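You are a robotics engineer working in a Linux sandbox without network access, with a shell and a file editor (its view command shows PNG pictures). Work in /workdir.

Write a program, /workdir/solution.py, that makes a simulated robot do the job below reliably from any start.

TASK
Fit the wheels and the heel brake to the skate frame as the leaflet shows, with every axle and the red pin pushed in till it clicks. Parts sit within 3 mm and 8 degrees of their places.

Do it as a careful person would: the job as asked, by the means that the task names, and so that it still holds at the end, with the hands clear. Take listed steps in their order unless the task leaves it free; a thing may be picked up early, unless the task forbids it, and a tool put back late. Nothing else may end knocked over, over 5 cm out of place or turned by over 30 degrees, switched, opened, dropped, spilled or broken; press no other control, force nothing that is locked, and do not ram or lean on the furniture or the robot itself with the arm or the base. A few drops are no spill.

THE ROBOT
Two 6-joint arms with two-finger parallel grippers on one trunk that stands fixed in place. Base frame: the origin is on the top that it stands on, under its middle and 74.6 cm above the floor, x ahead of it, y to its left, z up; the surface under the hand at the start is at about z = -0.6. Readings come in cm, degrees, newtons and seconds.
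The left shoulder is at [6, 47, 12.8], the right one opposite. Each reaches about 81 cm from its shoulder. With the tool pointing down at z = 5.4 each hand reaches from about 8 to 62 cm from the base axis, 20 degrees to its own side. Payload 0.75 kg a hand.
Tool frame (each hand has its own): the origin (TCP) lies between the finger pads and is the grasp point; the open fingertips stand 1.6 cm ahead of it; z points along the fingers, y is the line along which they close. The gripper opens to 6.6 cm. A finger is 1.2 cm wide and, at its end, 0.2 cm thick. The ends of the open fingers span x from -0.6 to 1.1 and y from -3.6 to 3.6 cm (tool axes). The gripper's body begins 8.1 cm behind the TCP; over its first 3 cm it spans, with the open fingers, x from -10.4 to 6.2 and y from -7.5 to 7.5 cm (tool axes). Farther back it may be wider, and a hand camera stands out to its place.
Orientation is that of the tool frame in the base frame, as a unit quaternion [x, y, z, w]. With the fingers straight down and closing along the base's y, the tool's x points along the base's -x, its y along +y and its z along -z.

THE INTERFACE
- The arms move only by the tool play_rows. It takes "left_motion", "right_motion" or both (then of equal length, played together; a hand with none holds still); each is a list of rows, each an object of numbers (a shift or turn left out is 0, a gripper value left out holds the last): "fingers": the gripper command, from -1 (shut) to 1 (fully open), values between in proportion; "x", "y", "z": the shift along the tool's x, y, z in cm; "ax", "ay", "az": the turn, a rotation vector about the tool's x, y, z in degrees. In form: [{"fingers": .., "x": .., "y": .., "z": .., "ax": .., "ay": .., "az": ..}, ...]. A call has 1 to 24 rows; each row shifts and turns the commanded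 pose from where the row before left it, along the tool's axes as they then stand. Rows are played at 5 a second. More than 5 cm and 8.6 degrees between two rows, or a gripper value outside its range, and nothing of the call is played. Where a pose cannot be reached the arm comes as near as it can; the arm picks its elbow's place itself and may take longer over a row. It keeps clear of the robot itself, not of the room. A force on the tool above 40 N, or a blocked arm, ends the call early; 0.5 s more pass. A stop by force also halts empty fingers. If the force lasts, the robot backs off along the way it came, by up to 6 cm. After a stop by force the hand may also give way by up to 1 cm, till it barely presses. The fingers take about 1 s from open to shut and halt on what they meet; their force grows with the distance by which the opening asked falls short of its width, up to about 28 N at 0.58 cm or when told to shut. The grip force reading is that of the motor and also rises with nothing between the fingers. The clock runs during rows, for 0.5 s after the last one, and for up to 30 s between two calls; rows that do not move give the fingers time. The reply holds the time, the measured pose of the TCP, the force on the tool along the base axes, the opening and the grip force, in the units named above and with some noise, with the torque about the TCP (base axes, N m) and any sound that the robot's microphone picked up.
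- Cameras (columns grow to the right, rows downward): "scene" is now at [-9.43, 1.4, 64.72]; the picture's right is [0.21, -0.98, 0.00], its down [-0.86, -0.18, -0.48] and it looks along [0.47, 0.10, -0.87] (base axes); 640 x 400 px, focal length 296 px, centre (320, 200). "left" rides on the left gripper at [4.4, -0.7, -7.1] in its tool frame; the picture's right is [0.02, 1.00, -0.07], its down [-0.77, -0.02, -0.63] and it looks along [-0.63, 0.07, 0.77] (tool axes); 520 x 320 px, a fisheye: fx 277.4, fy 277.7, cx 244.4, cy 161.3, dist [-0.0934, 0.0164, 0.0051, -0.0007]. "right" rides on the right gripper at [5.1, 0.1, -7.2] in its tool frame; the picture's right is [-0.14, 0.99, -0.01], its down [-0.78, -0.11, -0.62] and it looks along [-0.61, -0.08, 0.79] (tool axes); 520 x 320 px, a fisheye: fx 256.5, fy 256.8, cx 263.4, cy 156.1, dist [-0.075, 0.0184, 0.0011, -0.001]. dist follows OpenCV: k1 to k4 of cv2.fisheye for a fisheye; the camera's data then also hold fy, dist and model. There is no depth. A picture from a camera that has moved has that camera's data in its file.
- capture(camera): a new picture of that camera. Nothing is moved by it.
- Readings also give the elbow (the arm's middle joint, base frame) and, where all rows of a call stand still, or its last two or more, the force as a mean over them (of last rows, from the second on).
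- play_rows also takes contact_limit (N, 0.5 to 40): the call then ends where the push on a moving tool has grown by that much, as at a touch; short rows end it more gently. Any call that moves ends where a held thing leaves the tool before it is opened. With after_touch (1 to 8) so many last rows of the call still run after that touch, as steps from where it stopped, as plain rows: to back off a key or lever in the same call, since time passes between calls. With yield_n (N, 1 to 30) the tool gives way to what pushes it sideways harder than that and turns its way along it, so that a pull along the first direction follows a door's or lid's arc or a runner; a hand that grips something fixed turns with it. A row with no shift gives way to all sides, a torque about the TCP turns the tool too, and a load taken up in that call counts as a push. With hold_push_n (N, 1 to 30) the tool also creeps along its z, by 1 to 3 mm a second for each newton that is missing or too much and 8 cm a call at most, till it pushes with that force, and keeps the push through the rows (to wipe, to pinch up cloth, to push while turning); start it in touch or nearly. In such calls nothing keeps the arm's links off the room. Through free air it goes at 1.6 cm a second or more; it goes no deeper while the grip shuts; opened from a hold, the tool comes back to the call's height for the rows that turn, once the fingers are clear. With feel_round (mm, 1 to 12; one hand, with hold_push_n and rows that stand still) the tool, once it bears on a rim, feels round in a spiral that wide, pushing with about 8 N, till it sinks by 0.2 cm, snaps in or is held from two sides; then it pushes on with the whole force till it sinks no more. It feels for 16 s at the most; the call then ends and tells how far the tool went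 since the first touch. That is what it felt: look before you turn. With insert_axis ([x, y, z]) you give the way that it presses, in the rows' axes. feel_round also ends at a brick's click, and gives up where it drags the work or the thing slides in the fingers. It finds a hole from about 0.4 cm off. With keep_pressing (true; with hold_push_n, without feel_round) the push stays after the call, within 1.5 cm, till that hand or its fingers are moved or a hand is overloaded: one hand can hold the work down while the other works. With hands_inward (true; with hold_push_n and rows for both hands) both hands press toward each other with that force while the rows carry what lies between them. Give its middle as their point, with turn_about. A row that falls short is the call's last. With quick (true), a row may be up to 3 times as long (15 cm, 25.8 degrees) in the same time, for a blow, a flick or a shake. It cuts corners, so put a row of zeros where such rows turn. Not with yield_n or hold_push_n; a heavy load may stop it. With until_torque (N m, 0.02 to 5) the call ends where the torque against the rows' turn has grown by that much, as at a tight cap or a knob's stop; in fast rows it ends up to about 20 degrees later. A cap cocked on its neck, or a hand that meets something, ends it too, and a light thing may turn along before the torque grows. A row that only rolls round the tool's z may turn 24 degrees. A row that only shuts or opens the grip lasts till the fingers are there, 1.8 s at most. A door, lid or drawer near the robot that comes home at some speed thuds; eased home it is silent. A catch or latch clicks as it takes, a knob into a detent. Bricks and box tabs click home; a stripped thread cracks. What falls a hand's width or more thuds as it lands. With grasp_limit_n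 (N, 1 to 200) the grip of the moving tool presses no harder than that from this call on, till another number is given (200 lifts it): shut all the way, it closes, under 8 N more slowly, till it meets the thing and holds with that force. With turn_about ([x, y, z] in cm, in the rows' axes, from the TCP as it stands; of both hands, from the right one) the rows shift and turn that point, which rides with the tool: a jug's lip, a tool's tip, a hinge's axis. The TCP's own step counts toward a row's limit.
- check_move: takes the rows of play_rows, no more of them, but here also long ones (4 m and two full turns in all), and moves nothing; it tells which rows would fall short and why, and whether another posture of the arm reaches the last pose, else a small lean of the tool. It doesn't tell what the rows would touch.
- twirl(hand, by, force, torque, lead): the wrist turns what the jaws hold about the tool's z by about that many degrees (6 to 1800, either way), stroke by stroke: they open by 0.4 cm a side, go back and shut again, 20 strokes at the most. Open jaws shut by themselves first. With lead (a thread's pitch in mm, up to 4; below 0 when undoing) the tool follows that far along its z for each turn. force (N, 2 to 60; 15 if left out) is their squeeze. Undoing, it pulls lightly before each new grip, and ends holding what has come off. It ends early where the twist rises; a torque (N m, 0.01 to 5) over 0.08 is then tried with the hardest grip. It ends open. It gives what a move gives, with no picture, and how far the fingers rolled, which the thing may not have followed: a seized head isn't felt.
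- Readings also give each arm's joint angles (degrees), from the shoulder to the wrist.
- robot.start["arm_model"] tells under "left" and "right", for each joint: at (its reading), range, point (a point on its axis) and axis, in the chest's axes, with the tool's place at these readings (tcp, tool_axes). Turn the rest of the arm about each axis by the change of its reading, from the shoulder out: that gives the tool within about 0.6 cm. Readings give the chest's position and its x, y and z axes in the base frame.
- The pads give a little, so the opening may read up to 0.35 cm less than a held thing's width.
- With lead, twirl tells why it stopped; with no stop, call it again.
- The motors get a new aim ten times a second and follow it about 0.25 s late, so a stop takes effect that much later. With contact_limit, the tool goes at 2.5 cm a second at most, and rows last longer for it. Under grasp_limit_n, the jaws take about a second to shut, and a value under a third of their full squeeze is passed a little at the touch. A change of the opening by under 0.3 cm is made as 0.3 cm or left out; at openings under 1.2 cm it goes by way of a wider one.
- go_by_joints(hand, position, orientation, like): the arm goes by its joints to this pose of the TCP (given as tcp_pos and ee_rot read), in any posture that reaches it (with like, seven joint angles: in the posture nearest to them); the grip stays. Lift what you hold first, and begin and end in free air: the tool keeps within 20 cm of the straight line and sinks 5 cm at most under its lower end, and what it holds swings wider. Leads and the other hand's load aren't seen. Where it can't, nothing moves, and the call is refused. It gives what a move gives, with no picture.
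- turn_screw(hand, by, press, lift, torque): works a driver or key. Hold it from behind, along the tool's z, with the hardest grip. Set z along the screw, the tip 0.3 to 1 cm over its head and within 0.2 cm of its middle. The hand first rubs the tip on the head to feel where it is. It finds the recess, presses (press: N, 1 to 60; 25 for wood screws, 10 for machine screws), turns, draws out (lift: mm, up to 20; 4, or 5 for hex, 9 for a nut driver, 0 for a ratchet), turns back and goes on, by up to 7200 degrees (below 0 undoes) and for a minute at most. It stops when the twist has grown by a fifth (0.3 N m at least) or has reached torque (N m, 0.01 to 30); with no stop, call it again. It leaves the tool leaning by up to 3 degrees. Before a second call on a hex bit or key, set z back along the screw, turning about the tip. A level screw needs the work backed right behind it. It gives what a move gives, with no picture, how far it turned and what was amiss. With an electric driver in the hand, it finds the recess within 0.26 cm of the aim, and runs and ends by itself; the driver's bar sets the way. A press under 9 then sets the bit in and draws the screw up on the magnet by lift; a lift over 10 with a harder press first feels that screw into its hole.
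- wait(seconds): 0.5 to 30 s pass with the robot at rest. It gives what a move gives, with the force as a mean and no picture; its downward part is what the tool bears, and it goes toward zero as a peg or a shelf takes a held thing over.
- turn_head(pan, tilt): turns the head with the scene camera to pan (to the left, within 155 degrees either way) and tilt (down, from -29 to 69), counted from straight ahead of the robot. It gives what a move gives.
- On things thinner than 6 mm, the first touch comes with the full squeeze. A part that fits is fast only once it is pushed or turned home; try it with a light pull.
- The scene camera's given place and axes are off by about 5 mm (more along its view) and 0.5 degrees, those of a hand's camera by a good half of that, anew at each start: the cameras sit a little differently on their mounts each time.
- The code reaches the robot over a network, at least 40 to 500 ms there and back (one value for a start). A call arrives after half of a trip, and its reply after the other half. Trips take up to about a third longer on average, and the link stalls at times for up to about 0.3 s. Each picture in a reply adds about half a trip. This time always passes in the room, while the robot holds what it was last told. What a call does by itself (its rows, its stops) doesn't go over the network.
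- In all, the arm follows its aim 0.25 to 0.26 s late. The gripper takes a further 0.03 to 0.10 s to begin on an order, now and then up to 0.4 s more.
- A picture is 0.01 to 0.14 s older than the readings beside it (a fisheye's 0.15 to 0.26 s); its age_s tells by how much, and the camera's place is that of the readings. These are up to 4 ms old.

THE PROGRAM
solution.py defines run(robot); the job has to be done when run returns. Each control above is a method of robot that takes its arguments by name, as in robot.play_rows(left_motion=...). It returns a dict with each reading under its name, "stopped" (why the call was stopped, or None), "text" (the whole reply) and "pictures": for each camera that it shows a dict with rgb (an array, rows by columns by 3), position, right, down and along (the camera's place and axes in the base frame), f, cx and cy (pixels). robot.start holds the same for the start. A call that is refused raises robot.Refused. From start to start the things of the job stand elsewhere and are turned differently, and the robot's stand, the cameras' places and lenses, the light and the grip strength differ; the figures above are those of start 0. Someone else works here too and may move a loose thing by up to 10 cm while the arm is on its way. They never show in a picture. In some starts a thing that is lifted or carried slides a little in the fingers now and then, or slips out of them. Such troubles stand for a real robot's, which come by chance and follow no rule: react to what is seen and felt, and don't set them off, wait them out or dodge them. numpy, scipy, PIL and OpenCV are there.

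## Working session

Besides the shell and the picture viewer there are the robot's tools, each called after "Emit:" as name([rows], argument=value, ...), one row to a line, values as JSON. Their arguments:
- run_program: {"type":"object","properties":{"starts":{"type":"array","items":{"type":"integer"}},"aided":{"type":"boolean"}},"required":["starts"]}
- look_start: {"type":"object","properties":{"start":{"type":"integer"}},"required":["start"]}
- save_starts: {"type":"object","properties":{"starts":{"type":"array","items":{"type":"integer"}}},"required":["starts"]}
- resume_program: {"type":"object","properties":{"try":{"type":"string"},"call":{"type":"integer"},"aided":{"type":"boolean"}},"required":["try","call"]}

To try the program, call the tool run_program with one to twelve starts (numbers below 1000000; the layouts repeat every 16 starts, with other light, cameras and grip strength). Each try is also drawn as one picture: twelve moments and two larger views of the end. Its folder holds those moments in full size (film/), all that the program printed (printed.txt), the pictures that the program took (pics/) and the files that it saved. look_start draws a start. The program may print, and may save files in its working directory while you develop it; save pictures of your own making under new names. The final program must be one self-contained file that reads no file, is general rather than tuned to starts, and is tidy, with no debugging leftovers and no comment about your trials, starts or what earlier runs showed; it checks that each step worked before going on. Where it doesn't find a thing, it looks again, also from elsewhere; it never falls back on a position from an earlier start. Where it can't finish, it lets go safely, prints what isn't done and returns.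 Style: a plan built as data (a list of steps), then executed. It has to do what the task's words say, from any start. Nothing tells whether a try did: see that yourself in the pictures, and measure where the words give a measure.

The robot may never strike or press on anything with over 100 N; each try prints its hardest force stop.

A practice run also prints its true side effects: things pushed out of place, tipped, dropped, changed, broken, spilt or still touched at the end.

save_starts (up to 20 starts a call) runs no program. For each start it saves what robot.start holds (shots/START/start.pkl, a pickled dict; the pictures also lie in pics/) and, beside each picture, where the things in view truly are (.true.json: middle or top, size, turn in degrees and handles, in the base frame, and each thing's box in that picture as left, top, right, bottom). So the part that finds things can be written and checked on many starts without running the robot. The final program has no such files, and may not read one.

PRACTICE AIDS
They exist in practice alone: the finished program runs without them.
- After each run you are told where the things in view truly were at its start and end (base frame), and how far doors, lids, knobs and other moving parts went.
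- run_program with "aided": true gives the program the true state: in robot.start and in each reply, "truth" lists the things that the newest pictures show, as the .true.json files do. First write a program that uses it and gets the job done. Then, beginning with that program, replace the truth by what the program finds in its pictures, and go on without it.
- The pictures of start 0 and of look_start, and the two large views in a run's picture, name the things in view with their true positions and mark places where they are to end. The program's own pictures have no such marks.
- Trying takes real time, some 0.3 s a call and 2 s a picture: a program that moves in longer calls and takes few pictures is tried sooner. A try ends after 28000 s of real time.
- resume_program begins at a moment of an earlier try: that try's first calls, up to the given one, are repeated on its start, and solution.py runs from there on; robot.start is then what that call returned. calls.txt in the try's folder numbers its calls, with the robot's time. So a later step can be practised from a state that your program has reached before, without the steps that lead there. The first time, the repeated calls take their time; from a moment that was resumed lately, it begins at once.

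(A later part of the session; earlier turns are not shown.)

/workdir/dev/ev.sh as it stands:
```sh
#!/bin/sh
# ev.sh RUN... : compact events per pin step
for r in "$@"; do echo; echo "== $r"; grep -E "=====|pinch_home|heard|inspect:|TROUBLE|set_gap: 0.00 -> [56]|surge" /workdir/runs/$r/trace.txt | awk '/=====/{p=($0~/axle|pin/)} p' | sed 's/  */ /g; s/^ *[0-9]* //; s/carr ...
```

Emit:
run_program(starts=[10,3,35,12,34], aided=true)

```text
start 10: the program ran to its end; ended at 1066 s after 529 calls; force stops 0; side effects: none; picture: runs/037_start10/film.png
truly, at the start (base frame, cm): white wheel middle [32.9, 31.2, 3.4], turned 115.0 degrees; orange wheel middle [26.8, 28.3, 3.6], turned 115.0 degrees; orange wheel middle [29.1, 39.5, 3.6], turned 115.0 degrees; white wheel middle [22.9, 36.8, 3.4], turned 115.0 degrees; brake holder middle [39.0, -24.6, 1.0], turned -60.0 degrees; brake pad middle [52.1, -29.2, 1.1], turned -92.0 degrees; gold axle middle [23.5, -22.6, 1.2], turned -85.0 degrees; gold axle middle [23.8, -26.5, 1.2], turned -85.0 degrees; gold axle middle [24.2, -30.5, 1.2], turned -85.0 degrees; black axle middle [24.8, -34.5, 1.2], turned -85.0 degrees; red pin middle [25.2, -38.5, 1.1], turned -85.0 degrees; axle rest middle [23.9, -30.6, 0.2], turned -85.0 degrees; wheel rack middle [27.9, 34.0, 0.5], turned -65.0 degrees; skate leaflet middle [62.9, 3.1, 12.4], turned -65.0 degrees
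truly, at the end (base frame, cm): white wheel middle [29.0, 12.6, 5.8], turned 100.0 degrees; orange wheel middle [31.8, -2.7, 5.8], turned 100.0 degrees; orange wheel middle [30.4, 4.9, 5.8], turned 100.0 degrees; white wheel middle [33.3, -10.4, 5.8], turned 100.0 degrees; brake holder middle [34.0, -14.2, 5.6], turned -79.0 degrees; brake pad middle [34.5, -16.9, 7.3], turned -79.0 degrees; gold axle middle [28.3, 12.5, 5.8], turned -79.0 degrees; gold axle middle [29.7, 4.8, 5.8], turned -79.0 degrees; gold axle middle [31.1, -2.9, 5.8], turned -79.0 degrees; black axle middle [32.5, -10.6, 5.8], turned -79.0 degrees; red pin middle [33.8, -17.0, 6.5], turned -79.0 degrees; axle rest middle [23.9, -30.8, 0.2], turned -86.0 degrees; wheel rack middle [27.7, 34.0, 0.5], turned -65.0 degrees
Done: white wheel into place 4
Done: orange wheel into place 3
Done: orange wheel into place 2
Done: white wheel into place 1
Done: gold axle through wheel 1
Done: gold axle through wheel 2
Done: gold axle through wheel 3
brake holder onto the heel: the brake holder is not where it was; trying again
Done: brake holder onto the heel
Done: black axle through the holder and wheel 4
Done: brake pad into the holder
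Done: red pin through the holder and the pad

start 3: the program ran to its end; ended at 1059 s after 599 calls; force stops 0; side effects: none; picture: runs/037_start3/film.png
truly, at the start (base frame, cm): white wheel middle [26.7, 52.8, 4.2], turned 119.0 degrees; orange wheel middle [20.8, 49.4, 4.4], turned 119.0 degrees; orange wheel middle [22.3, 60.8, 4.4], turned 119.0 degrees; white wheel middle [16.3, 57.6, 4.2], turned 119.0 degrees; brake holder middle [35.8, -9.1, 1.8], turned -78.0 degrees; brake pad middle [46.9, -2.2, 1.9], turned -63.0 degrees; gold axle middle [19.8, -20.2, 2.0], turned -96.0 degrees; gold axle middle [20.6, -8.3, 2.0], turned -96.0 degrees; gold axle middle [19.8, -16.2, 2.0], turned -96.0 degrees; black axle middle [20.2, -12.2, 2.0], turned -96.0 degrees; red pin middle [19.4, -24.2, 1.9], turned -96.0 degrees; skate leaflet middle [44.1, 23.7, 13.3], turned -85.0 degrees; axle rest middle [19.6, -16.2, 1.0], turned -96.0 degrees; wheel rack middle [21.5, 55.2, 1.3], turned -61.0 degrees
truly, at the end (base frame, cm): white wheel middle [30.2, 9.8, 6.6], turned 102.0 degrees; orange wheel middle [27.0, 25.1, 6.6], turned 102.0 degrees; orange wheel middle [28.6, 17.5, 6.6], turned -78.0 degrees; white wheel middle [25.4, 32.8, 6.6], turned -78.0 degrees; brake holder middle [31.0, 6.1, 6.4], turned -78.0 degrees; brake pad middle [31.6, 3.5, 8.1], turned -77.0 degrees; gold axle middle [27.9, 17.3, 6.6], turned -78.0 degrees; gold axle middle [24.7, 32.6, 6.6], turned -78.0 degrees; gold axle middle [26.3, 25.0, 6.6], turned -78.0 degrees; black axle middle [29.5, 9.7, 6.6], turned -78.0 degrees; red pin middle [30.8, 3.3, 7.3], turned -78.0 degrees; wheel rack middle [21.4, 55.1, 1.3], turned -61.0 degrees; skate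 leaflet middle [44.1, 23.7, 13.3], turned -85.0 degrees; axle rest middle [19.6, -16.2, 1.0], turned -96.0 degrees
Done: white wheel into place 4
Done: orange wheel into place 3
orange wheel into place 2: stopped in row 5 (left hand): the held thing left the tool; the commanded pose is now the measured one; trying again
Done: orange wheel into place 2
Done: white wheel into place 1
Done: gold axle through wheel 1
Done: gold axle through wheel 2
Done: gold axle through wheel 3
Done: brake holder onto the heel
Done: black axle through the holder and wheel 4
Done: brake pad into the holder
red pin through the holder and the pad: the red pin hasn't clicked home; trying again
Done: red pin through the holder and the pad

start 35: the program ran to its end; ended at 1098 s after 548 calls; force stops 0; side effects: none; picture: runs/037_start35/film.png
truly, at the start (base frame, cm): white wheel middle [26.7, 52.8, 4.2], turned 119.0 degrees; orange wheel middle [20.8, 49.4, 4.4], turned 119.0 degrees; orange wheel middle [22.3, 60.8, 4.4], turned 119.0 degrees; white wheel middle [16.3, 57.6, 4.2], turned 119.0 degrees; brake holder middle [35.8, -9.1, 1.8], turned -78.0 degrees; brake pad middle [46.9, -2.2, 1.9], turned -63.0 degrees; gold axle middle [19.8, -20.2, 2.0], turned -96.0 degrees; gold axle middle [20.6, -8.3, 2.0], turned -96.0 degrees; gold axle middle [19.8, -16.2, 2.0], turned -96.0 degrees; black axle middle [20.2, -12.2, 2.0], turned -96.0 degrees; red pin middle [19.4, -24.2, 1.9], turned -96.0 degrees; skate leaflet middle [44.1, 23.7, 13.3], turned -85.0 degrees; axle rest middle [19.6, -16.2, 1.0], turned -96.0 degrees; wheel rack middle [21.5, 55.2, 1.3], turned -61.0 degrees
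truly, at the end (base frame, cm): white wheel middle [30.2, 9.8, 6.6], turned 102.0 degrees; orange wheel middle [26.9, 25.1, 6.6], turned 102.0 degrees; orange wheel middle [28.6, 17.5, 6.6], turned -78.0 degrees; white wheel middle [25.4, 32.7, 6.6], turned -78.0 degrees; brake holder middle [31.0, 6.1, 6.4], turned -78.0 degrees; brake pad middle [31.6, 3.5, 8.1], turned -77.0 degrees; gold axle middle [27.9, 17.3, 6.6], turned -78.0 degrees; gold axle middle [24.7, 32.6, 6.6], turned -78.0 degrees; gold axle middle [26.3, 25.0, 6.6], turned -78.0 degrees; black axle middle [29.5, 9.7, 6.6], turned -78.0 degrees; red pin middle [30.9, 3.3, 7.3], turned -77.0 degrees; wheel rack middle [21.6, 55.4, 1.3], turned -59.0 degrees; skate leaflet middle [44.1, 23.7, 13.3], turned -85.0 degrees; axle rest middle [19.5, -16.7, 1.0], turned -96.0 degrees
Done: white wheel into place 4
orange wheel into place 3: stopped in row 6 (left hand): the held thing left the tool; the commanded pose is now the measured one; trying again
Done: orange wheel into place 3
Done: orange wheel into place 2
Done: white wheel into place 1
Done: gold axle through wheel 1
Done: gold axle through wheel 2
Done: gold axle through wheel 3
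Done: brake holder onto the heel
Done: black axle through the holder and wheel 4
Done: brake pad into the holder
Done: red pin through the holder and the pad

start 12: the program ran to its end; ended at 1174 s after 591 calls; force stops 0; side effects: none; picture: runs/037_start12/film.png
truly, at the start (base frame, cm): white wheel middle [31.1, 27.8, 3.4], turned -46.0 degrees; orange wheel middle [26.3, 23.0, 3.6], turned -46.0 degrees; orange wheel middle [24.7, 34.3, 3.6], turned -46.0 degrees; white wheel middle [19.8, 29.6, 3.4], turned -46.0 degrees; brake holder middle [33.0, -30.6, 1.1], turned -108.0 degrees; brake pad middle [47.3, -25.2, 1.1], turned -43.0 degrees; gold axle middle [17.4, -25.7, 1.2], turned -73.0 degrees; gold axle middle [18.6, -29.5, 1.2], turned -73.0 degrees; gold axle middle [19.8, -33.3, 1.2], turned -73.0 degrees; black axle middle [21.3, -37.0, 1.2], turned -73.0 degrees; red pin middle [22.5, -40.9, 1.1], turned -73.0 degrees; axle rest middle [19.6, -33.4, 0.3], turned -73.0 degrees; wheel rack middle [25.6, 28.5, 0.5], turned -46.0 degrees; skate leaflet middle [62.1, -2.5, 12.5], turned -88.0 degrees
truly, at the end (base frame, cm): white wheel middle [34.5, 9.8, 5.8], turned -82.0 degrees; orange wheel middle [36.7, -5.6, 5.8], turned -82.0 degrees; orange wheel middle [35.6, 2.1, 5.8], turned -82.0 degrees; white wheel middle [37.8, -13.4, 5.8], turned -82.0 degrees; brake holder middle [38.3, -17.2, 5.7], turned -81.0 degrees; brake pad middle [38.7, -19.9, 7.3], turned -81.0 degrees; gold axle middle [33.7, 9.7, 5.8], turned -82.0 degrees; gold axle middle [34.8, 2.0, 5.8], turned -82.0 degrees; gold axle middle [35.9, -5.7, 5.8], turned -82.0 degrees; black axle middle [37.0, -13.4, 5.8], turned -82.0 degrees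; red pin middle [38.0, -19.9, 6.5], turned -81.0 degrees; axle rest middle [19.6, -33.7, 0.3], turned -73.0 degrees; wheel rack middle [25.4, 28.7, 0.5], turned -46.0 degrees
Done: white wheel into place 4
Done: orange wheel into place 3
Done: orange wheel into place 2
Done: white wheel into place 1
Done: gold axle through wheel 1
gold axle through wheel 2: the gold axle doesn't go in; trying again
Done: gold axle through wheel 2
Done: gold axle through wheel 3
Done: brake holder onto the heel
Done: black axle through the holder and wheel 4
Done: brake pad into the holder
Done: red pin through the holder and the pad

start 34: the program ran to its end; ended at 866 s after 497 calls; force stops 0; side effects: none; picture: runs/037_start34/film.png
truly, at the start (base frame, cm): white wheel middle [47.8, 18.5, 3.7], turned 58.0 degrees; orange wheel middle [42.2, 22.2, 3.9], turned -122.0 degrees; orange wheel middle [52.7, 26.2, 3.9], turned 58.0 degrees; white wheel middle [47.0, 29.9, 3.7], turned 58.0 degrees; brake holder middle [29.2, -24.9, 1.4], turned -138.0 degrees; brake pad middle [27.5, -36.7, 1.4], turned -106.0 degrees; gold axle middle [12.6, -7.9, 1.5], turned -108.0 degrees; gold axle middle [11.4, -11.7, 1.5], turned -108.0 degrees; gold axle middle [10.1, -15.5, 1.5], turned -108.0 degrees; black axle middle [9.2, -19.4, 1.5], turned -108.0 degrees; red pin middle [8.0, -23.2, 1.4], turned -108.0 degrees; skate leaflet middle [51.8, -11.7, 12.8], turned -114.0 degrees; wheel rack middle [47.4, 24.2, 0.8], turned -122.0 degrees; axle rest middle [9.9, -15.4, 0.6], turned -108.0 degrees
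truly, at the end (base frame, cm): white wheel middle [34.1, 13.5, 6.1], turned 77.0 degrees; orange wheel middle [32.4, 5.9, 6.1], turned -103.0 degrees; orange wheel middle [30.6, -1.7, 6.1], turned -103.0 degrees; white wheel middle [28.9, -9.3, 6.1], turned -103.0 degrees; brake holder middle [28.0, -13.1, 6.0], turned -102.0 degrees; brake pad middle [27.5, -15.7, 7.6], turned -102.0 degrees; gold axle middle [33.4, 13.7, 6.1], turned -103.0 degrees; gold axle middle [29.9, -1.5, 6.1], turned -103.0 degrees; gold axle middle [31.6, 6.1, 6.1], turned -103.0 degrees; black axle middle [28.2, -9.1, 6.1], turned -103.0 degrees; red pin middle [26.6, -15.5, 6.8], turned -102.0 degrees; axle rest middle [9.9, -15.8, 0.6], turned -108.0 degrees; wheel rack middle [47.1, 24.3, 0.8], turned -123.0 degrees
Done: white wheel into place 4
Done: orange wheel into place 3
Done: orange wheel into place 2
Done: white wheel into place 1
Done: gold axle through wheel 1
Done: gold axle through wheel 2
Done: gold axle through wheel 3
Done: brake holder onto the heel
Done: black axle through the holder and wheel 4
Done: brake pad into the holder
Done: red pin through the holder and the pad
```

```bash
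cd /workdir && dev/ev.sh $(cd runs; ls -d 037*); for r in runs/037*; do awk '/=====/{n=$4 $5} /enter/{a=1; printf "\n%s: ", n} /advance|TROUBLE/{a=0} a && /check:/{printf "[%s %s %s] ",$4,$5,$6} /feel_round/{printf "F "}' $r/trace.txt | grep -E "\] \[|F"; done
```

```text
== 037_start10
#gold i-0.59 snap i0.04 #gold i-0.76 +1 +4 i-0.04 P snap g5.49 i0.05 #gold i-0.57 snap i0.06 #black i-0.65 snap i0.00 #red i-2.66 snap i0.10 
== 037_start12
#gold i-0.93 snap i-0.20 #gold TROUBLE the gold axle doesn't go in i-0.74 +1 +4 i-0.06 P snap g5.50 i0.03 #gold i-0.83 +3 i-0.06 P snap g5.47 i0.05 #black i-0.85 snap i0.00 #red i-2.10 snap i-0.28 
== 037_start3
#gold i-0.64 snap i-0.16 #gold i-0.74 snap i0.03 #gold i-0.81 snap i0.04 #black i-0.82 snap i-0.17 #red i-2.07 +3 +6 +6 i-0.34 snap i-0.08 
== 037_start34
#gold i-0.97 snap i0.01 #gold i-0.25 snap i-0.18 #gold i-0.69 snap i0.01 #black i-0.74 +3 i-0.06 P snap g6.10 i0.04 #red i-2.10 +2 +5 snap +5 i-0.15 
== 037_start35
#gold i-0.72 snap i0.05 #gold i-0.49 snap i0.05 #gold i-0.51 snap i0.06 #black i-0.77 snap i-0.16 #red i-2.09 +3 +3 snap +3 i0.06 
goldaxle: [-3.99 0.38 0.32] [-3.81 0.10 0.03] 
whitewheel: [0.04 -0.26 2.00] [-0.04 -0.06 1.65] 
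goldaxle: [-3.93 -0.01 0.12] F F F 
goldaxle: [-3.94 0.18 0.03] [-3.93 -0.06 -0.03] F 
brakeholder: [-0.05 -0.26 1.47] F 
goldaxle: [-3.93 0.28 0.73] [-3.93 0.11 0.37] [-3.93 0.22 0.36] [-3.91 -0.00 0.26] F F 
goldaxle: [-4.02 0.23 0.28] [-4.00 0.26 0.31] [-3.98 0.28 0.19] [-3.98 0.17 0.13] F F 
orangewheel: [0.03 0.09 1.15] F 
goldaxle: [-3.89 0.14 -0.05] [-3.69 -0.06 -0.06] 
blackaxle: [-4.57 0.24 0.16] [-4.28 0.02 0.18] 
```

```bash
cd /workdir && ls && wc -l src/*.py && cat dev/build.sh && ls runs 2>/dev/null | tail -20
```

```text
__pycache__
dev
pics
runs
shots
solution.py
src
start0
   85 src/a_geom.py
  184 src/b_shapes.py
  102 src/c_models.py
  254 src/d_vision.py
  235 src/e_things.py
  157 src/e_zlookout.py
  268 src/f_arm.py
   60 src/g_calibration.py
  276 src/h_bench.py
  423 src/i_job.py
 2044 total
#!/bin/sh
# build.sh [final]: joins src/*.py into solution.py (with the tracing hook unless final)
cd /workdir; if [ "$1" = final ]; then cat src/*.py > solution.py; else cat src/*.py dev/hook.py $1 > solution.py; fi; python -m py_compile solution.py
030_start1
030_start10
030_start40
030_start43
031_start10
031_start12
031_start34
031_start35
032_start39
033_start39
034_start39
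035_start32
035_start34
036_start34
036_start35
037_start10
037_start12
037_start3
037_start34
037_start35
```

```bash
cd /workdir && cat src/i_job.py
```

```text
# ---------------------------------------------------------------- the job

class Step:
    """One line of the leaflet: which part goes where on which thing."""

    def __init__(self, part, where, onto, seat):
        self.part, self.where, self.onto, self.seat = part, where, onto, seat

    def __str__(self):
        return f"{self.part} {self.where}"


def make_plan():
    wheels = zip((4, 3, 2, 1), ("white", "orange", "orange", "white"))
    hub = {number: shift(0, y, AXLE_HEIGHT) for number, y in enumerate(AXLE_PLACES, 1)}
    return [*(Step(f"{colour} wheel", f"into place {number}", "skate frame", hub[number]) for number, colour in wheels),
            *(Step("gold axle", f"through wheel {number}", "skate frame", hub[number] @ shift(-FRAME_SIDE * X))
              for number in (1, 2, 3)),
            Step("brake holder", "onto the heel", "skate frame", HOLDER_SEAT),
            Step("black axle", "through the holder and wheel 4", "skate frame", hub[4] @ shift(-HOLDER_SIDE * X)),
            Step("brake pad", "into the holder", "brake holder", shift(POCKET_FLOOR * Z)),
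            Step("red pin", "through the holder and the pad", "brake holder", shift(-HOLDER_SIDE, 0, PIN_HEIGHT))]


class Hold:
    """One arm's grip on a part, with the target that it brings the part to and what the job costs from there."""

    HOVER = shift(1.5, 0, -6.5)
    LIFT = shift(4 * Z)
    CLEAR = shift(-3 * Z)
    GAP_TO_LEAVE = 0.8

    def __init__(self, bench, part, room, grip):
        self.bench, self.part, self.room, self.arm, self.grip = bench, part, room, room.arm, grip
        self.tools = np.array(part.twins) @ grip.pose
        self.cost, self.tries_left = np.inf, 0
        self.place = self.origin = self.target = None

    def handiest(self, frame, gap, poses):
        """The least cost of the tool's poses on the part, and which one has it."""
        self.room.gap = self.grip.width + gap
        return min(((self.room.cost(poses(frame @ tool)), tool) for tool in self.tools), key=itemgetter(0))

    def aim(self, cost, target, back):
        """Changes to this target if that costs less. The part comes to it from where the shift `back` leads."""
        if cost + 1 < self.cost:
            extra, place = self.handiest(target, self.GAP_TO_LEAVE, lambda tool: [tool, back @ tool, tool @ self.CLEAR])
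            if cost + extra < self.cost:
                self.cost, self.target, self.place = cost + extra, target, place

    def pick(self, frame):
        return self.handiest(frame, self.grip.spare, lambda tool: [tool, tool @ self.HOVER, self.LIFT @ tool])

    def cost_from(self, frame):
        return self.cost + self.grip.cost + self.pick(frame)[0] if self.cost < np.inf else np.inf

    def grasp(self):
        bench, arm, part = self.bench, self.arm, self.part
        _, pick = self.pick(part.pose)
        arm.set_gap(self.grip.width + self.grip.spare)
        bench.go(arm, part.pose @ pick @ self.HOVER)
        for back, within in ((2.8, 0.2), (0, 0.12), (0, 0.1)):
            before = part.pose
            bench.locate(part, arm.look())
            change = difference(part.pose, before)
            if norm(change[:3]) > 0.4 + 0.5 * back or norm(change[3:]) > 10:
                raise Trouble(f"the {part.name} has moved")
            arm.settle(part.pose @ pick @ shift(-back * Z), within)
        if self.grip.sink is not None:
            arm.bear_on(part.pose @ pick, (part.pose @ pick @ inv(self.grip.pose))[:3, :3] @ self.grip.sink)
        slip = difference(inv(arm.pose) @ part.pose @ pick, SAME) * [1, 0, 1, 0, 1, 0]
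        arm.set_gap(0)
        if abs(arm.gap + 0.15 - self.grip.width) > 0.45:
            part.lose()
            raise arm.mishap(f"the fingers missed the {part.name}")
        bearer, part.bearer, part.local = part.bearer, arm, moved(SAME, slip) @ inv(self.place)
        if isinstance(part, Wheel) and isinstance(bearer, Stand) and bearer.contents:
            self.draw_out(bearer)
        self.origin = arm.pose, part.height(part.pose, 0), bearer
        arm.slide(self.LIFT @ arm.pose, 0.6, ORIGIN)
        self.check(arm.look())

    def draw_out(self, rack):
        """Draws the rack a little way by this wheel, if another stands too near the arm's foot to be taken."""
        arm, before = self.arm, self.arm.pose
        nearest = min(((wheel.middle - arm.chain.shoulder) * (X + Y) for wheel in rack.contents), key=norm)
        if norm(nearest) < 15:
            arm.slide(shift(min(16 - norm(nearest), 3) * unit(nearest) + 0.15 * Z) @ before, 0.3, ORIGIN)
            rack.put(shift(difference(arm.pose, before)[:3] * (X + Y)) @ rack.pose)

    @property
    def empty(self):
        return self.arm.gap < self.grip.width - 0.7

    def check(self, view):
        """Sees how the part sits in the fingers."""
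        arm, part = self.arm, self.part
        if self.empty:
            raise Trouble(f"the {part.name} slipped out of the fingers")
        firm, slid = (view.fit(part.shape, part.pose, leeway(arm.pose @ shift(FINGERTIP), *play), self.bench.screen(part))
                      for play in (((0.08, 0.03, 0.08), (0.7, 0.8, 0.7)), ((0.4, 0.03, 0.4), (3, 10, 3))))
        fit = slid if slid.merit > firm.merit + 0.08 + 0.008 * norm(difference(slid.pose, firm.pose)[3:]) else firm
        if fit.share > 0.45:
            part.put(fit.pose)

    def let_go(self, frame, bearer):
        self.part.put(frame, bearer)
        self.arm.set_gap(self.grip.width + self.GAP_TO_LEAVE)
        self.arm.slide(self.arm.pose @ self.CLEAR, 0.8, ORIGIN)

    def set_down(self, frame, bearer):
        """Lowers the part to a pose, or as near to it as the hand has room for, and lets go."""
        arm, part = self.arm, self.part
        self.bench.go(arm, self.LIFT @ frame @ inv(part.local))
        self.check(arm.look())
        room = self.bench.room(arm, without=part)
        tools = [shift(height * Z) @ frame @ inv(part.local) for height in np.linspace(0, 2.2, 12)]
        lowest = next((tool for tool in tools if room.clearance(arm.chain.angles(tool)) > 0.1), tools[-1])
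        arm.settle(tools[-1], 0.15)
        arm.slide(lowest, 0.2, -Z)
        part.seen_close = False
        self.let_go(frame, bearer)

    def put_back(self):
        tool, level, bearer = self.origin
        self.set_down(self.part.lying(tool @ self.part.local, level), bearer)


class Fitter:
    """Carries out one step of the plan."""

    TRIES = 9
    TOLERANCE = (0.3, 8)
    STOPOVER_COST = 30
    PINCHABLE = 0.3

    def __init__(self, bench, step):
        self.bench, self.step = bench, step
        self.base = next(thing for thing in bench.things if thing.name == step.onto)
        self.parts = [part for part in bench.parts if part.name == step.part and part.bearer is not self.base]
        self.hold, self.clicks_before = None, np.inf

    @property
    def part(self):
        return self.parts[0]

    @property
    def held(self):
        return isinstance(self.part.bearer, Arm)

    @property
    def clicked(self):
        return self.bench.link.clicks > self.clicks_before

    @property
    def seated(self):
        return all(self.misfit() < self.TOLERANCE)

    @property
    def way(self):
        return self.seat()[:3, :3] @ self.part.way

    def seat(self, distance=0):
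        """The part's pose at this distance before its seat."""
        return self.base.pose @ self.step.seat @ shift(-distance * self.part.way)

    def goal(self, distance):
        return self.seat(distance) @ inv(self.part.local)

    def outstanding(self):
        return difference(self.seat(), self.part.pose)[:3] @ self.way

    def misfit(self):
        """How far the part is from its seat, in cm and in degrees."""
        misses = [difference(self.part.pose @ twin, self.seat()) for twin in self.part.twins]
        return norm(np.reshape(misses, (-1, 2, 3)), axis=2).min(axis=0)

    def stopovers(self):
        """Where the part can be laid down for a new grip: a cost, the pose to let go at, the pose that it rests in."""
        bench, part = self.bench, self.part
        spots = grid(range(14, 50, 3), range(-36, 37, 3), bench.level + 1)
        spots = spots[(bench.others(part) + bench.body).distance(spots) > 2 * part.shape.size]
        spots = spots[np.argsort(norm(spots - self.seat()[:3, 3], axis=1))]
        for spot, posture, yaw in itertools.product(spots[distinct(spots, 12, 5)], part.postures, range(0, 360, 45)):
            rest = part.lying(standing(spot, yaw) @ posture @ shift(-part.shape.middle), bench.level)
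            yield carry(rest, part.shape.middle)[2] - bench.level, rest, rest
        if isinstance(part, Wheel):
            rivals = join(other.shape.bulk().at(other.pose) for other in bench.parts if other.found and other is not part)
            for nest, height in itertools.product(part.nest_poses(), (0.3, 1.9, 2.3)):
                if rivals.distance(carry(nest, part.shape.skin[0])).min() > 0.1:
                    yield 2 * height, shift(height * Z) @ nest, nest

    def choose(self):
        """The first hold of the handiest way to the seat, searched backwards from there over the stopovers."""
        rooms = [(part, self.bench.room(arm, without=part)) for part in self.parts for arm in self.bench.arms]
        holds = [Hold(self.bench, part, room, grip) for part, room in rooms for grip in part.grips]
        for hold in holds:
            hold.aim(0, self.seat(), shift(-self.part.free[0] * self.way))
        for stops in range(1, 5):
            cost, best = min(((hold.cost_from(hold.part.pose), hold) for hold in holds), key=itemgetter(0))
            if cost < (stops + 0.5) * self.STOPOVER_COST:
                return best
            targets = [(self.STOPOVER_COST + extra + min(hold.cost_from(rest) for hold in holds if hold.part is self.part), target)
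                       for extra, target, rest in self.stopovers()]
            for (cost, target), hold in itertools.product(sorted(targets, key=itemgetter(0)), holds):
                hold.aim(cost, target, Hold.LIFT)
        self.part.unit.seen_close = False
        raise Trouble(f"no hand can take the {self.part.name} to its place")

    def fetch(self):
        """Takes the part up; where no grip suits the seat too, it is first laid down better."""
        for _ in range(5):
            if not self.part.unit.seen_close:
                self.bench.seek(self.part.unit)
            if self.seated:
                return self.part.put(self.part.pose, self.base)
            self.hold = hold = self.choose()
            self.parts, hold.tries_left = [hold.part], 2 if np.allclose(hold.target, self.seat()) else 0
            hold.grasp()
            if hold.tries_left:
                return
            hold.set_down(hold.target, self.bench.calibration)
        raise Trouble(f"the {self.part.name} doesn't come to lie handily")

    def watch(self):
        view = self.hold.arm.look()
        self.bench.see_frame(self.hold.arm, view)
        if self.base is not self.bench.frame:
            self.bench.refit(self.base, view, 0.04, 0.25)
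        self.hold.check(view)

    def feel_round(self, reach):
        """Circles outward and back, bearing lightly on what is in the way."""
        arm = self.hold.arm
        middle = self.goal(max(self.outstanding() - 0.45, -0.15))
        across = np.linalg.svd([self.way])[2][1:]
        radii = reach * np.interp(np.arange(44), (0, 24, 38, 43), (0.2, 1, 0.5, 0))
        phases = np.radians(40) * np.arange(44)
        offsets = (radii * [np.cos(phases), np.sin(phases)]).T @ across
        arm.follow([arm.chain.angles(shift(offset) @ middle) for offset in offsets], ORIGIN)

    def enter(self):
        """Brings the part to the mouth of its seat; where it lands beside that, it is aimed anew against the miss."""
        arm, part, aim = self.hold.arm, self.part, ORIGIN
        for _ in range(4):
            arm.settle(self.goal(part.free[1]), 0.07, self.way)
            arm.slide(shift(aim) @ self.goal(part.tight[0]), 0.25, ORIGIN)
            self.watch()
            miss = difference(self.seat(self.outstanding()), part.pose)[:3]
            if self.outstanding() < part.tight[0] + 0.35 or norm(miss) < 0.13:
                return
            aim = 0.7 * aim + 0.5 * miss

    def advance(self, distance):
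        """Moves the part on through a tight place, feeling for it where the part sits up."""
        attempts = [(0, 0), (0, 1.5), (0, 3), (0.12, 1.5), (0.22, 1.5), (0.32, 3)]
        while self.outstanding() > distance + 0.25:
            if not attempts:
                raise self.hold.arm.mishap(f"the {self.part.name} doesn't go in")
            reach, force = attempts.pop(0)
            if reach:
                self.feel_round(reach)
            self.hold.arm.slide(self.goal(distance), 0.25, force * self.way)
            self.watch()

    def push(self, arm, home, short, hardest):
        """Pushes the tool towards a pose till it is that short of it or the part clicks; harder where it stalls."""
        force, left, lasting = 0, difference(home, arm.pose)[:3] @ self.way, arm.strength(home, self.way)
        while left > short and force <= min(hardest, lasting + (13 if left > self.PINCHABLE else 4)) and not self.clicked:
            stride = 0.5 if force < 5 else 0.25
            arm.slide(shift((stride - left) * self.way) @ home, 0.25, min(force, lasting) * self.way)
            if force > lasting + 1 and not self.clicked:
                with suppress(Trouble):
                    arm.surge(self.way, force - lasting)
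            before, left = left, difference(home, arm.pose)[:3] @ self.way
            force += 2.5 * (before - left < 0.6 * stride)
        arm.slide(arm.pose, force=ORIGIN)

    def insert(self):
        arm, part = self.hold.arm, self.part
        self.hold.tries_left -= 1
        self.bench.go(arm, self.goal(part.free[0]))
        self.watch()
        arm.settle(self.goal(part.free[1]), 0.15, self.way)
        self.watch()
        self.clicks_before = self.bench.link.clicks
        self.enter()
        for distance in part.tight:
            self.advance(distance)
        if part.clicks:
            self.push(arm, self.goal(0), 0.8, 10)
        self.hold.let_go(self.seat(self.outstanding() * part.clicks), self.base)
        self.inspect(arm)

    def bare_hand(self, tools, gap, approach):
        """The arm that is better placed to bear on the pin, and the handiest of these tool poses for it."""
        options = []
        for arm in self.bench.arms:
            room = self.bench.room(arm, gap, self.part)
            for tool in tools:
                poses = [self.seat() @ approach(tool), self.seat() @ tool]
                options.append((room.cost(poses) - min(arm.strength(poses[1], self.way), 30), arm, tool))
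        cost, arm, tool = min(options, key=itemgetter(0))
        if cost == np.inf:
            raise Trouble(f"no hand can bear on the {self.part.name}")
        return arm, tool

    def press_home(self):
        """Presses on a pin's head with shut fingers."""
        bench, out = self.bench, self.outstanding()
        arm, press = self.bare_hand(self.part.presses, 0, lambda tool: shift(-(out + 1.5) * X) @ tool)
        bench.go(arm, self.seat(out + 1.5) @ press)
        bench.see_frame(arm, arm.look())
        arm.set_gap(0)
        arm.settle(self.seat(out + 0.5) @ press, 0.15, self.way)
        with suppress(Trouble):
            self.push(arm, self.seat() @ press, -0.5, 30)
        arm.slide(self.seat(out + 1.5) @ press, 0.6, ORIGIN)
        self.inspect(arm)

    def pinch_home(self):
        """Squeezes a pin's head towards the far wall, as the fingers are stronger than an arm that reaches across.

        A head that they feel flush with the near wall is past its click.
        """
        bench, above = self.bench, shift(-5 * Z)
        arm, pinch = self.bare_hand(self.part.pinches, Arm.WIDEST, lambda tool: tool @ above)
        arm.set_gap(arm.WIDEST)
        bench.go(arm, self.seat() @ pinch @ above)
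        for within in (0.15, 0.07):
            bench.see_frame(arm, arm.look())
            arm.settle(self.seat(0.08) @ pinch @ shift(-1.1 * Z), within, Z)
        for _ in range(2):
            arm.slide(self.seat(0.08) @ pinch, 0.25, ORIGIN)
        arm.set_gap(0)
        if -0.2 < arm.gap - HEAD_LENGTH + 2 * self.step.seat[0, 3] < 0.03:
            self.clicks_before = -np.inf
        arm.set_gap(arm.WIDEST)
        arm.slide(arm.pose @ above, 0.8, ORIGIN)
        self.inspect(arm)

    def inspect(self, arm):
        """Sees how the part sits: from where the hand is, else from elsewhere."""
        bench, part, seen = self.bench, self.part, False
        arm.open()
        for sight in (None, (0.5, 0, -1), (1, 0.7, -1.5), (1, -0.7, -1.5)):
            view = bench.look_at(part, part.middle, [bench.frame.pose[:3, :3] @ sight]) if sight else arm.look()
            bench.see_frame(view.arm, view)
            guesses = [self.seat(distance) for distance in np.arange(0, 3.3, 0.4)] if part.clicks else None
            seen |= bench.refit(part, view, (0.2, 0.12, 0.12) if part.clicks else 0.2, 2, guesses)
            if seen and (self.seated or not self.clicked):
                return
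        if not seen and self.clicked:
            part.put(self.seat())
        elif not seen:
            part.lose()
            raise Trouble(f"the {part.name} is not in its place")

    def verify(self):
        if self.part.clicks and not (self.clicked and self.seated):
            self.clicks_before = self.bench.link.clicks
            raise Trouble(f"the {self.part.name} hasn't clicked home")
        if not self.seated:
            self.part.put(self.part.pose, self.bench.calibration)
            self.part.seen_close = True
            raise Trouble(f"the {self.part.name} doesn't sit right")

    def back_off(self):
        """Brings the hand at work out into free air, with the part if it still holds it."""
        bench = self.bench
        if self.held and self.hold.empty:
            self.part.lose()
        for arm in bench.arms:
            with suppress(Trouble):
                if self.part.bearer is arm:
                    if self.misfit()[0] < self.part.free[1]:
                        arm.slide(self.goal(self.part.free[0]), 0.4, ORIGIN)
                elif not arm.parked:
                    arm.set_gap(arm.gap + Hold.GAP_TO_LEAVE)
                    arm.slide(arm.pose @ Hold.CLEAR, 0.8, ORIGIN)

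    def give_up(self):
        if self.held:
            with suppress(Trouble):
                self.hold.put_back()

    def carry_out(self):
        """Goes on from wherever the part is, till it sits."""
        for tries_left in reversed(range(self.TRIES)):
            try:
                if self.held and not self.hold.tries_left:
                    self.hold.put_back()
                if not self.held and self.part.bearer is not self.base:
                    self.fetch()
                if self.held:
                    self.insert()
                if self.part.clicks and not self.clicked:
                    self.press_home()
                    if not self.clicked and self.outstanding() < self.PINCHABLE:
                        self.pinch_home()
                return self.verify()
            except Trouble as trouble:
                self.back_off()
                if isinstance(trouble, Hopeless) or not tries_left:
                    self.give_up()
                    raise
                print(f"{self.step}: {trouble}; trying again")


def run(robot):
    bench, plan = Bench(robot), make_plan()
    try:
        bench.survey()
        for arm in reversed(bench.arms):
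            bench.calibrate(arm)
        while plan:
            Fitter(bench, plan[0]).carry_out()
            print("Done:", plan.pop(0))
    except Trouble as trouble:
        print(f"Stopped: {trouble}. Not done:", "; ".join(map(str, plan)))
    for arm in bench.arms:
        with suppress(Trouble):
            bench.park(arm)
```

```bash
cd /workdir && cat dev/hook.py && ls dev && ls runs/037_start10 && cat runs/037_start10/printed.txt | tail -30
```

```text
# ======== dev only: tracing
import pickle as _pk, time as _tm, sys as _sys, os as _os, traceback as _tb
np.set_printoptions(precision=2,suppress=True,linewidth=200)
_S=dict(n=0,truth=[],bench=None,t=0,depth=0,pic=0,F={},step=-1,fitter=None); _FITS=[]; _SIGHT=[]; _OUT=open('trace.txt','w')
_START=int(_os.getcwd().split('start')[-1].split('_')[0]) if 'start' in _os.getcwd() else 0
_DROPS={}; _RND=np.random.default_rng(_START)
def _f(v): return ' '.join('%.2f'%x for x in np.ravel(v))
def _tr(*a): print('%4d'%_S['n'],' '*_S['depth'],*a,file=_OUT,flush=True)
def _plain(sh): return sh.samples,[(s.corners,s.planes,s.colours) for s in sh.solids]
class _Robot:
    def __init__(s,r): s._r=r; s.start=r.start; s.Refused=r.Refused
    def __getattr__(s,name):
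        def call(**kw):
            try: r=getattr(s._r,name)(**kw)
            except Exception as e: _tr('REFUSED',name,e); raise
            _S['n']+=1; _S['t']=r.get('time_s',_S['t'])
            if name=='capture': _S['truth']=r.get('truth',[]); _S['pic']+=1
            if 'left_force' in r: _S['F']={h:r.get(h+'_mean force',r[h+'_force']) for h in('left','right')}; _S['G']={h:r[h+'_gripper_force'] for h in('left','right')}
            odd=[l for l in r['text'].split('\n') if not l.startswith(('time_s','left_','right_','chest','head pan','left joints','right joints','truth','stops so far'))]
            if odd and (name!='capture' or 'heard' in r['text']) and odd!=['every row is in reach']: _tr('  !!',' | '.join(odd)[:400])
            return r
        return call
def _true(part,frame=None):
    frame=part.pose if frame is None else frame; c=carry(frame,part.shape.middle)
    T=[t for t in _S['truth'] if t['name']==part.name]
    if not T or not _S['bench'].frame.found: return ''
    t=min(T,key=lambda t:norm(c-t['centre'])); F=_S['bench'].frame.pose
    return 'est-true %s yaw %.1f tilt %s/%.0f'%(_f((c-t['centre'])@F[:3,:3]),(heading(frame[:,0])-t['yaw'])%180-90,t['tilt'],angle_between(frame[:3,0],Z))
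def _wrap(cls,name,after=None,before=None):
    f=getattr(cls,name,None)
    if f is None: return
    bound=hasattr(f,'__func__'); f=f.__func__ if bound else f
    def g(s,*a,**k):
        if before: _tr(name,before(s,*a,**k))
        _S['depth']+=1
        try: r=f(s,*a,**k)
        except Trouble as e:
            if not hasattr(e,'told'): e.told=1; _tr('TROUBLE',str(e)[:150])
            raise
        finally: _S['depth']-=1
        if after:
            t=after(s,r,*a,**k)
            if t: _tr(name+':',t)
        return r
    setattr(cls,name,classmethod(g) if bound else g)
_fit=View.fit
def _fit2(s,shape,guess,twists,screen=Shape(),**k):
    r=_fit(s,shape,guess,twists,screen,**k); who=_sys._getframe(1).f_code.co_name
    if who!='judge':
        _FITS.append(dict(pic=_S['pic'],who=who,cam=s.pose,shape=_plain(shape),guess=guess,twists=twists,screen=_plain(screen.bulk()),pose=r.pose,share=r.share))
        _tr('fit#%d'%(len(_FITS)-1),who,'share %.2f seen %d mix %.1f'%(r.share,r.seen,norm(r.mix) if r.mix is not None else -1),'col %.2f'%s.coloured(shape,r.pose,screen) if who=='refit' else '')
    return r
View.fit=_fit2
def _state(h):
    s=_S['fitter']; d=difference(inv(s.seat())@h.part.pose,SAME); e=difference(h.part.local@h.place@shift(FINGERTIP),shift(FINGERTIP))
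    return 'at %s | hand %s gap %.2f %s'%(_f(d),_f(e),h.arm.gap,_true(h.part))
def _sight(lo,r):
    s,t,v=_S['bench'],lo.thing,lo.view
    _FITS.append(dict(pic=_S['pic'],who='sight '+t.name,cam=v.pose,shape=_plain(t.whole()),screen=_plain(s.screen(t).bulk()),pose=r[0][1] if r else SAME,share=r[0][0] if r else 0,truth=_S['truth'],fallen=t.fallen,index=s.things.index(t),
        world=[(x.pose if x.found else None,s.things.index(x.bearer) if x.bearer in s.things else -1) for x in s.things],arms=[(a.angles,a.gap,a.mount) for a in s.arms]))
    return '#%d %s %s %s'%(len(_FITS)-1,t.name,_f([x[0] for x in r[:4]]),r and 'at %s up %s %s'%(_f(r[0][1][:3,3]),_f(r[0][1][2,:3]),_true(t,r[0][1])))
_wrap(Arm,'slide',lambda s,r,goal,speed=1,force=None:None if force is None else 'miss %s force %.0f read %s'%(_f(difference(s.pose,goal)[:3]@_S['bench'].frame.pose[:3,:3]),norm(force),s and _S['F'][s.side]))
_wrap(Arm,'surge',lambda s,r,w,f:'+%.0f read %s'%(f,_S['F'][s.side]))
_wrap(Arm,'settle',lambda s,r,goal,*a:'miss %s'%_f(difference(s.pose,goal)))
_wrap(Arm,'set_gap',lambda s,r,g,**k:'%.2f -> %.2f (%.0f N)'%(g,s.gap,_S['G'][s.side]) if g==0 else None)
_wrap(Bench,'travel',lambda s,r,arm,goal,*a:'%s q %s at %s'%(arm.side,arm.angles.round().astype(int),arm.pose[:3,3].round(1)))
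_wrap(Lookout,'sightings',_sight)
_wrap(Lookout,'agreed',lambda s,r,*a:'%.2f %s %s'%(r.score,r.flat,_true(s.thing,r.pose)) if r.score>1 else '')
_wrap(Bench,'seek',lambda s,r,t:'%s at %s up %s %s'%(t.name,_f(t.middle),_f(t.pose[2,:3]),_true(t)))
_wrap(Bench,'locate',lambda s,r,t,v,*a:'%s %s %s'%(t.name,_f(t.pose[:3,3]),_true(t)))
_wrap(Bench,'calibrate',lambda s,r,a:'%s %s frame %s'%(a.side,_f(s.calibration.state[s.calibration.blocks[a][::2]]),_f(s.frame.pose[:3,3])))
_wrap(Fitter,'choose',lambda c,s,*a,**k:'cost %.0f %s %s tilt pick %.0f place %.0f width %.1f to %s up %s'%(s.cost_from(s.part.pose),s.arm.side,s.part.pose[:3,3].round(1),angle_between((s.part.pose@s.pick(s.part.pose)[1])[:3,2],-Z),angle_between((s.target@s.place)[:3,2],-Z),s.grip.width,s.target[:3,3].round(1),s.target[2,:3].round(1)) if s else 'none')
_wrap(Hold,'check',lambda s,r,*a,**k:_state(s))
for _c,_n in [(Fitter,n) for n in ('enter','advance','feel_round','press_home','pinch_home','back_off','give_up','hand_over')]+[(Hold,n) for n in ('grasp','let_go','set_down','draw_out','put_back')]+[(Bench,'seek')]: _wrap(_c,_n,None,lambda s,*a,**k:str([x for x in a if np.isscalar(x)]))
_wrap(Fitter,'push',lambda s,r,arm,home,*a:'left %.2f strength %.0f'%(difference(home,arm.pose)[:3]@s.way,arm.strength(home,s.way)))
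_wrap(Fitter,'inspect',lambda s,r,*a,**k:'at %s %s'%(_f(difference(inv(s.seat())@s.part.pose,SAME)),_true(s.part)))
def _begin(s):
    _S['fitter']=s; _S['step']+=1; return '======== %s t=%.0f cpu=%.0f'%(s.step,_S['t'],_tm.process_time())
_wrap(Fitter,'carry_out',None,_begin)
_follow=Arm.follow
def _follow2(s,path,force=None):
    """practice drops: opens the fingers somewhere along a carry"""
    if _DROPS.get(_S['step'],0)>0 and _S['bench'].load(s) and _sys._getframe(1).f_code.co_name=='travel' and len(path)>6:
        _DROPS[_S['step']]-=1; k=int(_RND.uniform(0.05,0.8)*min(len(path),22)); play=s.play
        def dropping(rows,**o):
            del s.play; rows=rows[:k+5]; rows[k]=dict(rows[k],fingers=1); _tr('FORCED DROP row',k,'of',len(path))
            c=s.command
            for r in rows: c=c@moved(SAME,np.array([r[x] for x in ('x','y','z','ax','ay','az')]))
            play(rows); s.command=c; s.set_gap(0); raise Trouble('forced drop')
        s.play=dropping
    _follow(s,path,force)
Arm.follow=_follow2
_order=Arm.order
def _order2(s,postures,**k):
    try: _order(s,postures,**k)
    except Trouble as e:
        if 'short' in str(e): _tr('ROWS',' '.join(str(np.round(p).astype(int)) for p in postures[:10]),'now',s.read.round())
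        raise
Arm.order=_order2
_init=Bench.__init__
def _init2(s,r): _S['bench']=s; _init(s,r)
Bench.__init__=_init2
_run=run
def run(robot):
    try: _run(_Robot(robot))
    except Exception: _tr(_tb.format_exc()); raise
    finally:
        _pk.dump(_FITS,open('fits.pkl','wb')); _tr('END t=%.0f cpu=%.0f'%(_S['t'],_tm.process_time()))
D.pkl
V.pkl
acc.py
advs.py
ba0.py
base0.py
bench.py
build.sh
case.py
cases.pkl
cases.py
clicks.py
e1.py
e2.py
e3.py
e4.py
e5.py
e6.py
errfit.py
ev.sh
fake.py
frames.py
hook.py
mont.py
pairs.py
plans.py
pm.py
reds.py
relays.py
resight.py
s.sh
scene1.pkl
scene10.pkl
scene4.pkl
scene6.pkl
scene8.pkl
scenes.py
show.py
slides.py
sub.py
t.sh
tools.py
why.py
x_all.py
x_pinch.py
x_press.py
x_probe.py
x_wheels.py
zoom.py
calls.txt
film
film.png
fits.pkl
pics
printed.txt
solution.py
trace.txt
Done: white wheel into place 4
Done: orange wheel into place 3
Done: orange wheel into place 2
Done: white wheel into place 1
Done: gold axle through wheel 1
Done: gold axle through wheel 2
Done: gold axle through wheel 3
brake holder onto the heel: the brake holder is not where it was; trying again
Done: brake holder onto the heel
Done: black axle through the holder and wheel 4
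Done: brake pad into the holder
Done: red pin through the holder and the pad
```

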